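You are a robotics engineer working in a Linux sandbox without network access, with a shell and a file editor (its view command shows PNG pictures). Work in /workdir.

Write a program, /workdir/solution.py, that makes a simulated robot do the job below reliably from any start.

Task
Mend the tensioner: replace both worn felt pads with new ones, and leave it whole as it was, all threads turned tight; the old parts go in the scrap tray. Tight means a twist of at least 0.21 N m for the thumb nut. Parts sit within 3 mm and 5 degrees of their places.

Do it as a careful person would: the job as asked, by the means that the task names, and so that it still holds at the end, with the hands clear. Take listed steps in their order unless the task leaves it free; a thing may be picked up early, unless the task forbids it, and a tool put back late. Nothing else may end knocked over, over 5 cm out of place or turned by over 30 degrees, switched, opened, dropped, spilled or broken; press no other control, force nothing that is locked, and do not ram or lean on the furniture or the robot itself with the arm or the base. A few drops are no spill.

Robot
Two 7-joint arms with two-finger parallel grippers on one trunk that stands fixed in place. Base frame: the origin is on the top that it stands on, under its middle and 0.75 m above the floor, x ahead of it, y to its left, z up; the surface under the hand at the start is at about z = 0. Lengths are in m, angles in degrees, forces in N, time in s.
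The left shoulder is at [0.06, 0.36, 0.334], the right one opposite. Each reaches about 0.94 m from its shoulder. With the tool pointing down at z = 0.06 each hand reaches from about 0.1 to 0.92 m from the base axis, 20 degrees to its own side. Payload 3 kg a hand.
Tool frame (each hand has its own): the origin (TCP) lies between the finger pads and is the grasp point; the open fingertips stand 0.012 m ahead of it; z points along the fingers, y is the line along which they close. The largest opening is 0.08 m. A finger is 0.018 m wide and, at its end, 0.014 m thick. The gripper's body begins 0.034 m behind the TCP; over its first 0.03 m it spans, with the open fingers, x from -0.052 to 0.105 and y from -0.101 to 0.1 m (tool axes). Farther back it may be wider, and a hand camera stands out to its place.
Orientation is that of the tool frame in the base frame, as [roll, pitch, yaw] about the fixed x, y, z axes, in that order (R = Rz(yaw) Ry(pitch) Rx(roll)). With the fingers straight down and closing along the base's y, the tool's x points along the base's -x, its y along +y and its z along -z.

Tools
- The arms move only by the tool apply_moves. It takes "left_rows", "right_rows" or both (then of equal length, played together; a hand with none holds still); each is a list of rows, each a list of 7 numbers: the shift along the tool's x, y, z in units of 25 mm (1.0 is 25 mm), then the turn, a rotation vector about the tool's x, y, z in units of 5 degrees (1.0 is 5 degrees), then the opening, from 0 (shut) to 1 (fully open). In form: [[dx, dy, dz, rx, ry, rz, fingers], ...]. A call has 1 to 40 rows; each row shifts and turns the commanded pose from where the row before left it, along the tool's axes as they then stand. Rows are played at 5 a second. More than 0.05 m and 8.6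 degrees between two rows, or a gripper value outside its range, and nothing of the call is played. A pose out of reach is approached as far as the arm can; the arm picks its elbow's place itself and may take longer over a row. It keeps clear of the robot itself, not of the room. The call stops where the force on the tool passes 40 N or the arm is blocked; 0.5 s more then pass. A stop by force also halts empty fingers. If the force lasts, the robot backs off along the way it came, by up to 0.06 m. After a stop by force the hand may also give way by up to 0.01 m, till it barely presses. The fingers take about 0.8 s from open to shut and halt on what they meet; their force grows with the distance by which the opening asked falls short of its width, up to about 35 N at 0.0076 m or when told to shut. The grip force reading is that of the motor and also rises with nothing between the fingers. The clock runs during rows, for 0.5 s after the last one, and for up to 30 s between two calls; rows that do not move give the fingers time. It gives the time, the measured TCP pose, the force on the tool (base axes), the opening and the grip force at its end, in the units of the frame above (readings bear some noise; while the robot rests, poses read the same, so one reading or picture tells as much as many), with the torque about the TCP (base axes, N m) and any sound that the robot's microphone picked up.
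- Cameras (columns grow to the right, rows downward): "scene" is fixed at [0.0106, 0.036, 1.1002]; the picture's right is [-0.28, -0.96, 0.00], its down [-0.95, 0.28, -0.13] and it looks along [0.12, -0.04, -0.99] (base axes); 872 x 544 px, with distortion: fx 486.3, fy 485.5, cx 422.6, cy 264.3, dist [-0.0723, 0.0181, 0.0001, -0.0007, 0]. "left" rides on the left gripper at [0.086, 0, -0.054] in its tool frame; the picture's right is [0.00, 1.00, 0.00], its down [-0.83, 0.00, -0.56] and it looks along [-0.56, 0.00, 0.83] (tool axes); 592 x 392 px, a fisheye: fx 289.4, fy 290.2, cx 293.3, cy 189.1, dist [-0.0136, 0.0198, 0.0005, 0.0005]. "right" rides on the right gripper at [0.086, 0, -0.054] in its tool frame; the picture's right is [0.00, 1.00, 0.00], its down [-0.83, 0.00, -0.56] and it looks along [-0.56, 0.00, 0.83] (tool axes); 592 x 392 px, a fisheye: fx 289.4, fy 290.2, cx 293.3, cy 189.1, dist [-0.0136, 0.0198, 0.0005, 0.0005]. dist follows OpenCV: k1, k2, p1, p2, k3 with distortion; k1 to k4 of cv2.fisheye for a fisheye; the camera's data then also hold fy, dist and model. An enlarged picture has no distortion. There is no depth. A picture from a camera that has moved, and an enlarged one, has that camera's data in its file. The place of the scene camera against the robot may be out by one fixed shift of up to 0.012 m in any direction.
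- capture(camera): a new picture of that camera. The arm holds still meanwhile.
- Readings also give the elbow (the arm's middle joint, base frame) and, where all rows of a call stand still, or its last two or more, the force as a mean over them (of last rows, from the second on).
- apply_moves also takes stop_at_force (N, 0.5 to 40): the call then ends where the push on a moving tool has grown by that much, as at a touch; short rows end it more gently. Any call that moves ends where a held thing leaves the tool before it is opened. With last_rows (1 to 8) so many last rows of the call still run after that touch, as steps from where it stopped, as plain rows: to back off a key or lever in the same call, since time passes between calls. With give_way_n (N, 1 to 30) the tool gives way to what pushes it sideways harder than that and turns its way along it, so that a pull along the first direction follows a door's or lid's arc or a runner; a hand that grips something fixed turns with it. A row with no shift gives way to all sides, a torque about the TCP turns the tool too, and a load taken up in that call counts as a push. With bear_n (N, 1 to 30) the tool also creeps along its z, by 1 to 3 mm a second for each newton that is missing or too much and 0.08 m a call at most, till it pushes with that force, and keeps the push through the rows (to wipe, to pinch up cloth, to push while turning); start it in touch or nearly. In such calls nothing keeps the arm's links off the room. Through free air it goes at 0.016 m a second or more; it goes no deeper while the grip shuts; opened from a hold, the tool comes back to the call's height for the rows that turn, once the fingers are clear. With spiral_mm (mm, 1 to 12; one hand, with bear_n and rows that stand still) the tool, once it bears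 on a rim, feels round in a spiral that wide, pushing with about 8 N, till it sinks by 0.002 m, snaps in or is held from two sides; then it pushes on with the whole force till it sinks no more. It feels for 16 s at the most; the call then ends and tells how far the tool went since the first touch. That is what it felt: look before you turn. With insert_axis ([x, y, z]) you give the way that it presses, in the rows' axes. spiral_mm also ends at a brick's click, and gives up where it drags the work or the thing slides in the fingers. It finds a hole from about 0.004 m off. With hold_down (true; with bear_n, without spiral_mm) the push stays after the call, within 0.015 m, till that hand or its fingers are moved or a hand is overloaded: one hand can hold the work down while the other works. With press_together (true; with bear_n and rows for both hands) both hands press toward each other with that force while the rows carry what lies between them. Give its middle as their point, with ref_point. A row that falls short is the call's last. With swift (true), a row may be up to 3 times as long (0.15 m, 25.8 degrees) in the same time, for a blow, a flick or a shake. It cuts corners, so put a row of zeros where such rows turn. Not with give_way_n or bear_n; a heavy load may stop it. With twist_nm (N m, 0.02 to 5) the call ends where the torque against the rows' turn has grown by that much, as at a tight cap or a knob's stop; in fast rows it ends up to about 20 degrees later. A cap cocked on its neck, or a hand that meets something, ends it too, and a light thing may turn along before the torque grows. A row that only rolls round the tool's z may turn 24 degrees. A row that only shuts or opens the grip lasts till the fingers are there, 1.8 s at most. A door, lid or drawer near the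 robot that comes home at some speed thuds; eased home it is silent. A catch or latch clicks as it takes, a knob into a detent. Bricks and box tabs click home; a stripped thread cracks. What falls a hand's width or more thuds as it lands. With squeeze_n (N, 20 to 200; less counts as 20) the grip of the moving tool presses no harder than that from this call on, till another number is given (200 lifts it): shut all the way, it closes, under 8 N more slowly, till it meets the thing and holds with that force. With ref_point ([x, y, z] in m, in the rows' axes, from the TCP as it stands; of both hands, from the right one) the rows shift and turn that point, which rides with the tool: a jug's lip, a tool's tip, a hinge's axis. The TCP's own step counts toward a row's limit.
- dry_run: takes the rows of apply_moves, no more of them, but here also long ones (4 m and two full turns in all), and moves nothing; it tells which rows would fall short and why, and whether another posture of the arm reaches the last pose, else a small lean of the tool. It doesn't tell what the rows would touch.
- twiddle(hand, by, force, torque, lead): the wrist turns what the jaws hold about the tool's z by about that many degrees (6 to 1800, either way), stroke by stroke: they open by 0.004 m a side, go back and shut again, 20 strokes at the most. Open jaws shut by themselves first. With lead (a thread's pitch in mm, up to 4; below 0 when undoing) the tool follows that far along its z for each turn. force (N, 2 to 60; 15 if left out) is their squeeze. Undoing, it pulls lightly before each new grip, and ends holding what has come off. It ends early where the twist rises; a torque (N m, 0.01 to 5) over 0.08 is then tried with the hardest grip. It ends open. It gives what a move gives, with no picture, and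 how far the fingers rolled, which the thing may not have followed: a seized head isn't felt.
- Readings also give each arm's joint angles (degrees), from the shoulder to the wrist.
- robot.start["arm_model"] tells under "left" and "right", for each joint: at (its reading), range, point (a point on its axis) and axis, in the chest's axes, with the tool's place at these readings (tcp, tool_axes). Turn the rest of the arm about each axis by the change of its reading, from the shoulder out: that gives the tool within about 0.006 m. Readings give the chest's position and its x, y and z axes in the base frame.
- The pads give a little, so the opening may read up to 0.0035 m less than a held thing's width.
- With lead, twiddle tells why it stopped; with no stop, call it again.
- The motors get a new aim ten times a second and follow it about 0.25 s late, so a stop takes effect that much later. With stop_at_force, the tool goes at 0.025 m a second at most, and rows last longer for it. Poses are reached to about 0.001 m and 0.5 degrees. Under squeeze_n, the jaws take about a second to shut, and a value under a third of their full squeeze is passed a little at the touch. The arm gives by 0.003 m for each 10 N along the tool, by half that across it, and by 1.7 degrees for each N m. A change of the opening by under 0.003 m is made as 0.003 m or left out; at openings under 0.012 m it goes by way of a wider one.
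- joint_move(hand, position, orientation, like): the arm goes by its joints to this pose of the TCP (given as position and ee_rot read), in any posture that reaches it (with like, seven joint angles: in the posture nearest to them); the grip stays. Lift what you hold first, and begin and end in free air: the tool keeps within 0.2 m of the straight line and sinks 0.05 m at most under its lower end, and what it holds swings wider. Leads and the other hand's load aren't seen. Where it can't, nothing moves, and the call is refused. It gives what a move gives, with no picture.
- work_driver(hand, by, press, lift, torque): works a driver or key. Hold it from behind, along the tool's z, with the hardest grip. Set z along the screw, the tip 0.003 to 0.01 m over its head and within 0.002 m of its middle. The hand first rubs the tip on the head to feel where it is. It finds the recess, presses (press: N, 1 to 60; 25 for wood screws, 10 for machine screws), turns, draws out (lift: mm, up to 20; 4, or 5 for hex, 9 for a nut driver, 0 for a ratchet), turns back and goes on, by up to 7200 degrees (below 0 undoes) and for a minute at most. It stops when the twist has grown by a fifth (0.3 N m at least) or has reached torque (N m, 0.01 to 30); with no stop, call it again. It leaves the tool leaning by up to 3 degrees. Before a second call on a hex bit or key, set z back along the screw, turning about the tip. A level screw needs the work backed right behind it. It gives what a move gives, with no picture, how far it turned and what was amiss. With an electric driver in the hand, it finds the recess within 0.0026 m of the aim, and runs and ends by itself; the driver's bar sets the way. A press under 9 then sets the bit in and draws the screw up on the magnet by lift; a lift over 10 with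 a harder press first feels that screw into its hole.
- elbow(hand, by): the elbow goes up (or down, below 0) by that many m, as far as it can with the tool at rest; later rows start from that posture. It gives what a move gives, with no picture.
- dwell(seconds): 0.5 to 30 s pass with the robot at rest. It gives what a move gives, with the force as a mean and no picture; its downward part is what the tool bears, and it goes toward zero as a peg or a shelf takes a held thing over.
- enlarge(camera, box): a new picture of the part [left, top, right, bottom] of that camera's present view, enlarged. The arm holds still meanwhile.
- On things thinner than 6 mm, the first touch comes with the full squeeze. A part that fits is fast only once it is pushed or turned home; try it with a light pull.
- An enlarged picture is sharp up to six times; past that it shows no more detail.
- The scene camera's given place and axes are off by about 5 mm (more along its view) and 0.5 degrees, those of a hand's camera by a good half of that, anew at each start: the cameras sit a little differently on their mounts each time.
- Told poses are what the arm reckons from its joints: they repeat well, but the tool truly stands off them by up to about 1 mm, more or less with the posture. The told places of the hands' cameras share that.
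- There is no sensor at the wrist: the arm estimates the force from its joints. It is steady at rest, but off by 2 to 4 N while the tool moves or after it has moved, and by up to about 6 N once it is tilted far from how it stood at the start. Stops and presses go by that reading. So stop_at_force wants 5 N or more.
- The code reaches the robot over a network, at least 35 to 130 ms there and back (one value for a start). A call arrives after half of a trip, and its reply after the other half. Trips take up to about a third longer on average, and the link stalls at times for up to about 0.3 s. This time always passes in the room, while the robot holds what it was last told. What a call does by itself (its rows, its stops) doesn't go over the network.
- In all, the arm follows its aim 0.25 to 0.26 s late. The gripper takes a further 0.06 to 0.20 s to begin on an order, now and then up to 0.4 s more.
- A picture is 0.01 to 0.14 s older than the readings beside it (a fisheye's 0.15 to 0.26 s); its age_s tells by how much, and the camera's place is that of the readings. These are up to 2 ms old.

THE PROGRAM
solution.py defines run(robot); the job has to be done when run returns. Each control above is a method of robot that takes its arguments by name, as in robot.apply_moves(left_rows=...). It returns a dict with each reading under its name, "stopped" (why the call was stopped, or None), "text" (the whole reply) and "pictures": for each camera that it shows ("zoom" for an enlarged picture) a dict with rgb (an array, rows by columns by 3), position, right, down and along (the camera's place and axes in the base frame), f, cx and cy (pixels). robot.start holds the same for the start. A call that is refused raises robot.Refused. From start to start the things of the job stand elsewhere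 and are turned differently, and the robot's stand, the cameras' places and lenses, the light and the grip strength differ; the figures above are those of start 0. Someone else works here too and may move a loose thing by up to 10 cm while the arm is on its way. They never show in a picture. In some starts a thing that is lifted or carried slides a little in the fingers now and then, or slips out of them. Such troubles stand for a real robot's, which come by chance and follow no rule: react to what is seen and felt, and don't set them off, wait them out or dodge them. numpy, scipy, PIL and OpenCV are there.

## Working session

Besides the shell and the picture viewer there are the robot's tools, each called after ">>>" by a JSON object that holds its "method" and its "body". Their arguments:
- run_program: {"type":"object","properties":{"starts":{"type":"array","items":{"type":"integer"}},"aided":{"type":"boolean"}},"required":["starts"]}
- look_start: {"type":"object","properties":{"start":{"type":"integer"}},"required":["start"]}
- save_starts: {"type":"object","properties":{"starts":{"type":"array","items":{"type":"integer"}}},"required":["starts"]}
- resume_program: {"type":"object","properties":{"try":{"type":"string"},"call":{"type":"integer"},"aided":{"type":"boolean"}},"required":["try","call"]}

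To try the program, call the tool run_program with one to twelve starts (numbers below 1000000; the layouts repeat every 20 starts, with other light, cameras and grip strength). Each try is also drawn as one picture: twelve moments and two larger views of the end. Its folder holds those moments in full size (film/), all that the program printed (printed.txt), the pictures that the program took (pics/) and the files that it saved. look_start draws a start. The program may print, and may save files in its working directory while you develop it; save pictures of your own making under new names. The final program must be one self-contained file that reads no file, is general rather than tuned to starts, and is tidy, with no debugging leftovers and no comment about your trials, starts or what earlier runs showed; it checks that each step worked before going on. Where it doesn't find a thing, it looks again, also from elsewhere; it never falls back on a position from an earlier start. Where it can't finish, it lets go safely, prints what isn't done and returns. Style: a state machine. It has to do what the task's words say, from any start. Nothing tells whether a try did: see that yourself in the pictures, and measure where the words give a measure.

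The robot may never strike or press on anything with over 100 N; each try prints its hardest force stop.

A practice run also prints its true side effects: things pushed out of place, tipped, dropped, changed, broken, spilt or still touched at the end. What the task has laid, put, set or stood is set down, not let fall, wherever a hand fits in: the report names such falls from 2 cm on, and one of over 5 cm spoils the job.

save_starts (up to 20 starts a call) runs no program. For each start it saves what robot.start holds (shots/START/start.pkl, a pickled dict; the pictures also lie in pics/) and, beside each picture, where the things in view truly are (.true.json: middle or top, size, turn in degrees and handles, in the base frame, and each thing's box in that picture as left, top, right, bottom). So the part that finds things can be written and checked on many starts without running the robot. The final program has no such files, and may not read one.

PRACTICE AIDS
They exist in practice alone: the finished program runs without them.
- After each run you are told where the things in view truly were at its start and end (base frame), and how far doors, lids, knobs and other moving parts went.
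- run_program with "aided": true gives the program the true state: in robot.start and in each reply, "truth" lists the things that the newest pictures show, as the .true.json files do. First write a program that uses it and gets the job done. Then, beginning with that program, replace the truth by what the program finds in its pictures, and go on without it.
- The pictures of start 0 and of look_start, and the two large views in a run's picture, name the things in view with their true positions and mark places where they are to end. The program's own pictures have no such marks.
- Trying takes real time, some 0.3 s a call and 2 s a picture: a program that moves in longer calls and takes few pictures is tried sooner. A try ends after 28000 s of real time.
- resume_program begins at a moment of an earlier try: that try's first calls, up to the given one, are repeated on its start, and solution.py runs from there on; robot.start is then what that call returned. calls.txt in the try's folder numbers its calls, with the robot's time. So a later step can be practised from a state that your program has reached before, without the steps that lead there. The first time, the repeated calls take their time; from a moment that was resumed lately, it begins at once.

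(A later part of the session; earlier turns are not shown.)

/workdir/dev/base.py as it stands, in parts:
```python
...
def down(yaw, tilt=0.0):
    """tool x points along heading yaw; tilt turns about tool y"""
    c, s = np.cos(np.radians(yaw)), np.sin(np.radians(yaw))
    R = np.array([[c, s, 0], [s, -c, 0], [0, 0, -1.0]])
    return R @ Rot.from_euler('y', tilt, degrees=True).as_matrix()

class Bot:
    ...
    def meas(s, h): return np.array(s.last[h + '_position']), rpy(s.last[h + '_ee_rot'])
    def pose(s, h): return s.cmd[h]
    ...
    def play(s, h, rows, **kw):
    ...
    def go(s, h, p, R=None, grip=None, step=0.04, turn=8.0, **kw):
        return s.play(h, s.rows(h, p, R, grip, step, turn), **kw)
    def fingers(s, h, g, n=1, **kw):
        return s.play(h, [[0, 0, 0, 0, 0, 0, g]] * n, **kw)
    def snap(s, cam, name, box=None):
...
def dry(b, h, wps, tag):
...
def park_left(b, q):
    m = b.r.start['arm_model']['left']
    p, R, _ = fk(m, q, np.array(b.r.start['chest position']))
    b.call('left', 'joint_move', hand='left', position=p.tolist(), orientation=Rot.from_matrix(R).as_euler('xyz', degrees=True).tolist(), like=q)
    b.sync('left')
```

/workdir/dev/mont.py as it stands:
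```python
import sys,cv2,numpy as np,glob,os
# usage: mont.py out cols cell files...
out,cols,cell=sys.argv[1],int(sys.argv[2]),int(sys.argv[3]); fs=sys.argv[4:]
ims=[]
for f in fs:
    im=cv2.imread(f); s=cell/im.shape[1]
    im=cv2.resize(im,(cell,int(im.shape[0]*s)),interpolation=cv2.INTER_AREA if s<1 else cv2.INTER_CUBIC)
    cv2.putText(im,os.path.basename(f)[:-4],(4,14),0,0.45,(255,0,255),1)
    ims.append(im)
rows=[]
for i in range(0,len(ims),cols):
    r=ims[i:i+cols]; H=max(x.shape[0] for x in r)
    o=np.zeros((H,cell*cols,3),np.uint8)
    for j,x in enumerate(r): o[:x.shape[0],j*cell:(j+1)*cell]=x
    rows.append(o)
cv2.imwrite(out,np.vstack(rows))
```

View /tmp/m.png

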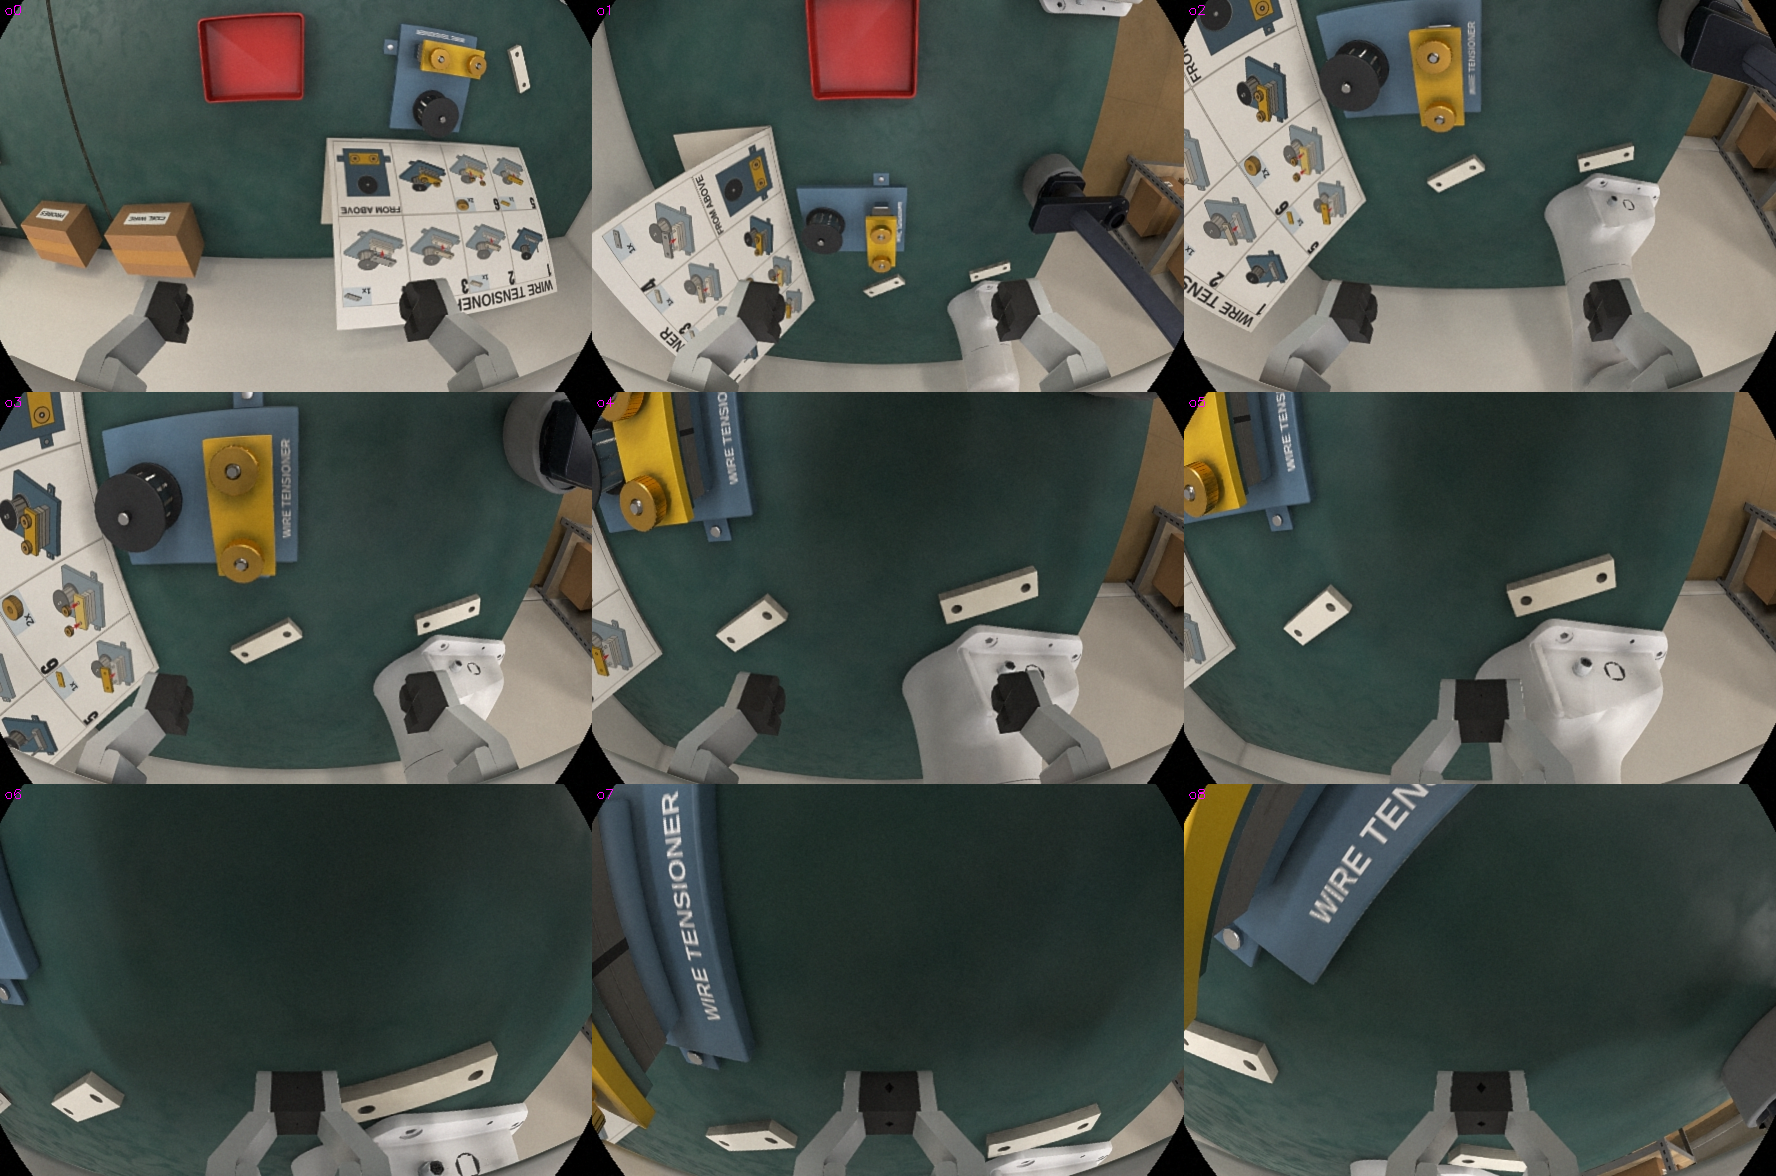

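```bash
cd /workdir/runs; python ../dev/mont.py /tmp/m.png 4 440 009_start1/cal0.png 009_start1/cal1.png 009_start1/cal2.png 009_start1/nut0_parkedz.png 009_start1/guard_on.png 009_start1/guard_heldz.png 009_start1/plate_on.png 009_start1/plate_heldz.png 010_start1/plate_at125.png 010_start1/plate_at60.png 010_start1/plate_at35.png 010_start1/plate_overz.png 010_start1/new0_at35.png 010_start1/new0_overz.png 010_start1/new1_donez.png 010_start1/barez.png
```

```text
(no output)
```

View /tmp/m.png

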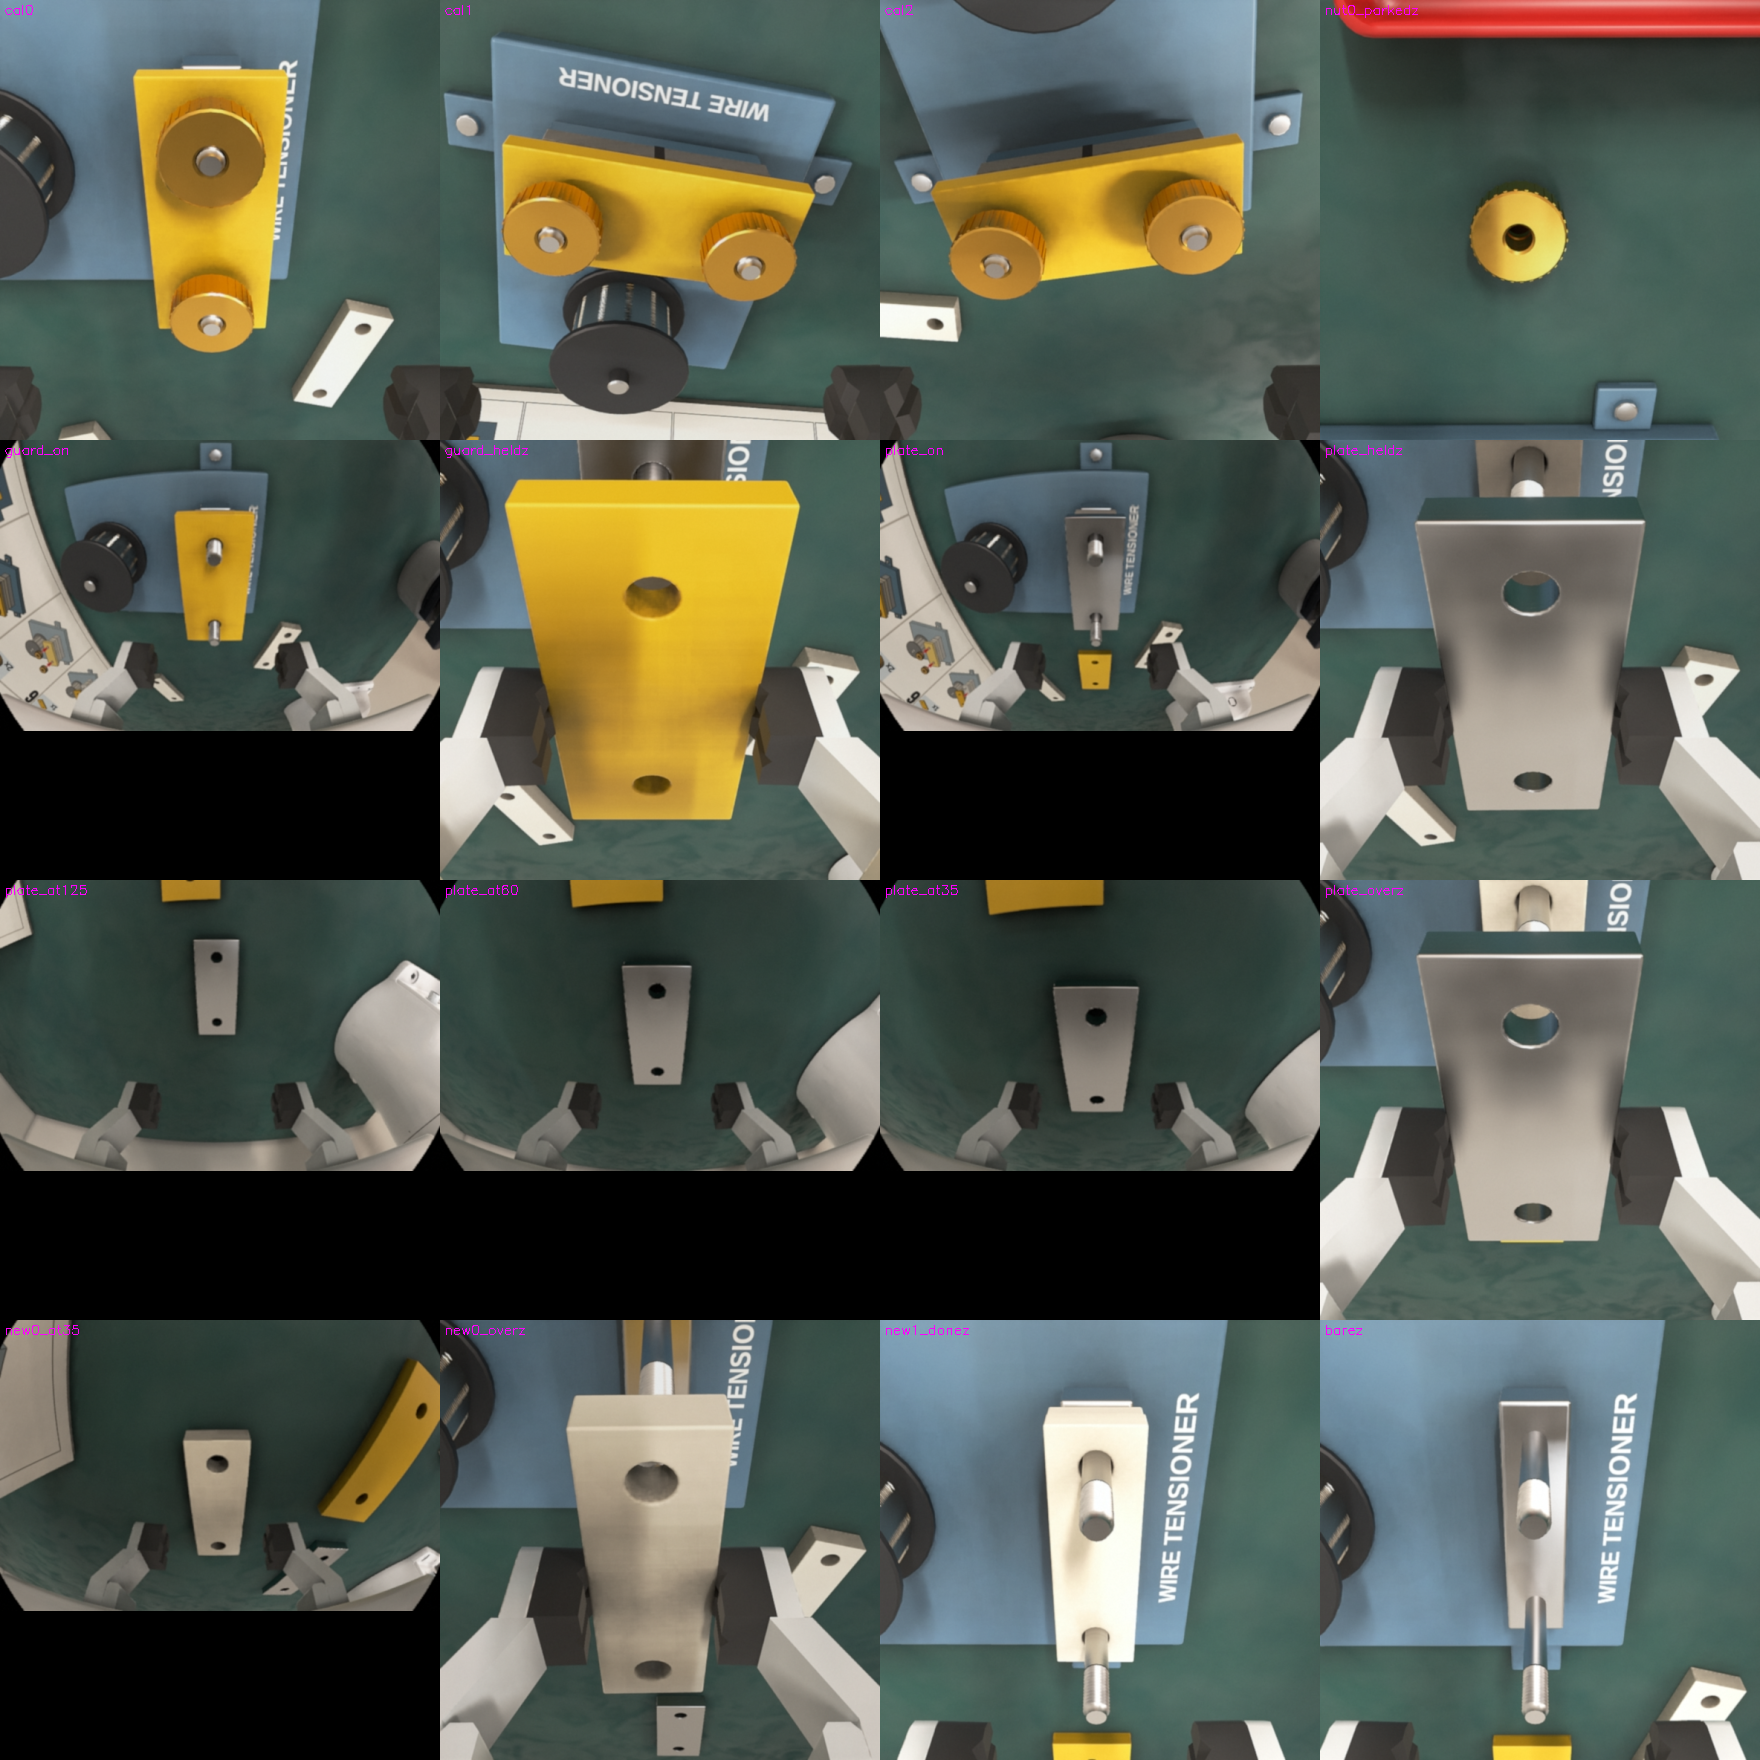

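```bash
cd /workdir; python - <<'EOF'
import json,glob,numpy as np
for s in range(20):
    T={}
    for f in glob.glob(f'shots/{s}/pics/*.true.json'):
        d=json.load(open(f))
        d=d if isinstance(d,list) else d.get('things',d)
        for t in d:
            if 'centre' in t: T[(t['name'],tuple(t['centre']))]=t
    g=lambda n:[(t['centre'][0],t['centre'][1],t['yaw']) for k,t in T.items() if k[0]==n]
    print(s,'T',g('wire guard'),'pads',g('felt pad'),'leaf',g('leaflet'))
EOF
```

```text
0 T [(0.287, 0.08, -90.0)] pads [(0.059, 0.227, -160.0), (0.285, 0.264, -146.0)] leaf [(0.542, 0.116, -90.0)]
1 T [(0.287, -0.02, -90.0)] pads [(0.374, 0.242, 108.0), (0.207, 0.12, -106.0)] leaf [(0.566, 0.032, -87.0)]
2 T [(0.287, 0.08, -90.0)] pads [(0.188, 0.248, -31.0), (0.382, 0.24, 130.0)] leaf [(0.54, 0.002, -88.0)]
3 T [(0.287, -0.02, -90.0)] pads [(0.119, 0.167, -85.0), (0.403, 0.153, -73.0)] leaf [(0.589, -0.108, -80.0)]
4 T [(0.237, 0.13, -90.0)] pads [(0.093, 0.159, -30.0), (0.304, 0.292, -30.0)] leaf [(0.533, 0.029, -84.0)]
5 T [(0.287, 0.03, -90.0)] pads [(0.12, 0.102, 104.0), (0.292, 0.202, 26.0)] leaf [(0.537, -0.1, -103.0)]
6 T [(0.287, 0.18, -90.0)] pads [(0.383, 0.369, -66.0), (0.163, 0.22, 10.0)] leaf [(0.56, 0.287, -91.0)]
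7 T [(0.237, 0.08, -90.0)] pads [(0.122, 0.163, 136.0), (0.304, 0.252, -143.0)] leaf [(0.499, 0.137, -91.0)]
8 T [(0.287, 0.08, -90.0)] pads [(0.361, 0.269, 63.0), (0.152, 0.062, -168.0)] leaf [(0.612, 0.174, -85.0)]
9 T [(0.287, 0.03, -90.0)] pads [(0.358, 0.208, 172.0), (0.152, 0.034, -11.0)] leaf [(0.588, -0.033, -80.0)]
10 T [(0.287, -0.02, -90.0)] pads [(0.225, 0.305, 159.0), (0.353, 0.158, 137.0)] leaf [(0.572, -0.073, -92.0)]
11 T [(0.287, 0.08, -90.0)] pads [(0.164, 0.147, -100.0), (0.336, 0.305, -125.0)] leaf [(0.585, 0.17, -77.0)]
12 T [(0.287, 0.08, -90.0)] pads [(0.22, 0.254, -135.0), (0.134, 0.112, 145.0)] leaf [(0.579, 0.1, -87.0)]
13 T [(0.287, 0.08, -90.0)] pads [(0.232, 0.227, -18.0), (0.175, -0.013, 21.0)] leaf [(0.56, 0.108, -71.0)]
14 T [(0.287, 0.08, -90.0)] pads [(0.193, 0.261, 90.0), (0.392, 0.299, 153.0)] leaf [(0.616, 0.079, -93.0)]
15 T [(0.287, 0.08, -90.0)] pads [(0.263, 0.26, 122.0), (0.18, 0.035, -72.0)] leaf [(0.541, 0.138, -85.0)]
16 T [(0.287, -0.02, -90.0)] pads [(0.33, 0.22, -30.0)] leaf [(0.574, -0.11, -92.0)]
17 T [(0.287, 0.08, -90.0)] pads [(0.17, 0.25, 20.0), (0.3, 0.326, -28.0)] leaf [(0.556, 0.031, -81.0)]
18 T [(0.287, 0.03, -90.0)] pads [(0.233, 0.226, -165.0)] leaf [(0.605, -0.018, -96.0)]
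19 T [(0.287, -0.02, -90.0)] pads [(0.19, 0.191, 98.0), (0.157, -0.023, 141.0)] leaf [(0.561, 0.059, -81.0)]
```

```bash
cd /workdir; cat > dev/e10.py <<'EOF'
h = 'right'
def things(r, name): return [t for t in r['truth'] if t['name'] == name and 'centre' in t]
def boxof(b, P, pts):
    A = np.array([P['right'], P['down'], P['along']])
    c = (np.array(pts) - P['position']) @ A.T
    th = np.arctan2(np.hypot(c[:, 0], c[:, 1]), c[:, 2]); ph = np.arctan2(c[:, 1], c[:, 0])
    u = P['cx'] + P['f'] * th * np.cos(ph); v = P['cy'] + P['f'] * th * np.sin(ph)
    m = np.array([u.min() + u.max(), v.min() + v.max()]) / 2; s = max(np.ptp(u), np.ptp(v)) / 2 + 14
    s = min(s, 190)
    m = np.clip(m, [s, s], [591 - s, 391 - s])
    return [int(m[0] - s), int(m[1] - s), int(m[0] - s) + int(2 * s), int(m[1] - s) + int(2 * s)]
def run(robot):
    b = Bot(robot); show = b.show; b.show = lambda *a: None
    pl, Rl = b.pose('left'); pr, Rr = b.pose(h)
    b.go('left', [pl[0], pl[1], 0.45]); b.go('left', [0.5, 0.4, 0.6]); park_left(b, [60, -8, -60, 70, 0, 115, 0])
    b.go(h, [pr[0], pr[1], 0.42]); b.go(h, [0.33, -0.15, 0.40]); b.go(h, [0.30, -0.17, 0.33], down(-90), turn=8.5)
    b.fingers(h, 1.0, 2)
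    r = b.snap(h, 'A')
    x, y, _ = things(r, 'wire guard')[0]['centre']
    b.go(h, [x - 0.03, y + 0.05, 0.27], down(-90)); b.fingers(h, 1.0, 1); r = b.snap(h, 'B')
    pads = things(r, 'felt pad')
    corners = [[x + i * 0.022, y + j * 0.051, z] for i in (-1, 1) for j in (-1, 1) for z in (0.056, 0.08)]
    for k, (hd, z) in enumerate(((-90, 0.22), (-170, 0.13), (-90, 0.12), (-10, 0.13))):
        b.go(h, [x, y, z], down(hd), turn=8.5); b.fingers(h, 1.0, 1)
        r = b.snap(h, f'raw{k}'); b.snap(h, f'cal{k}', boxof(b, r['pictures'][h], corners))
    b.go(h, [x, y, 0.125], down(-90), turn=8.5)
    for tgt in ([x, y, 0.10], [x + 0.02, y + 0.03, 0.11], [x, y, 0.097]):
        b.go(h, tgt); out = []
        for k in range(4):
            e = b.meas(h)[0] - tgt; out.append((e * 1000).round(1).tolist())
            b.go(h, b.pose(h)[0] - e)
        print('FINE', out)
    dry(b, h, [([0.15, 0, 0.2], down(-90)), ([0.03, 0.0, 0.2], down(-90))], 'post')
    pad = min(pads, key=lambda t: np.hypot(t['centre'][0] - 0.3, t['centre'][1] - 0.22))
    px, py, _ = pad['centre']; hd = (pad['yaw'] + 180) % 180 - 180
    if not dry(b, h, [([px, py, 0.125], down(hd)), ([px, py, 0.02], down(hd))], 'pad'): return
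    b.go(h, [px, py, 0.125], down(hd), grip=0.6, turn=8.5); b.fingers(h, 0.6); b.snap(h, 'pad125')
    b.go(h, [px, py, 0.05]); b.fingers(h, 0.6); b.snap(h, 'pad50')
    b.fingers(h, 0); b.show = show
    b.go(h, [px, py, 0.028])
    r = b.snap(h, 'pad28'); print([(t['centre'], t['yaw']) for t in things(r, 'felt pad')], (px, py))
    b.play(h, [[0, 0, 0, 0, 0, 0, 0]] * 4, bear_n=6)
    p, R = b.pose(h); d = np.array([0.26 - px, y + 0.2 - py, 0]); d = d / np.linalg.norm(d) * 0.04
    b.go(h, p + d, R @ Rot.from_euler('z', 20, degrees=True).as_matrix(), step=0.005, bear_n=6)
    b.go(h, b.pose(h)[0] + [0, 0, 0.08])
    r = b.snap(h, 'dragged'); print('DRAG', d.round(3), [((np.array(t['centre']) - pad['centre']).round(3).tolist(), t['yaw'] - pad['yaw']) for t in things(r, 'felt pad')])
EOF
cat dev/base.py dev/e10.py > solution.py
```

```text
(no output)
```

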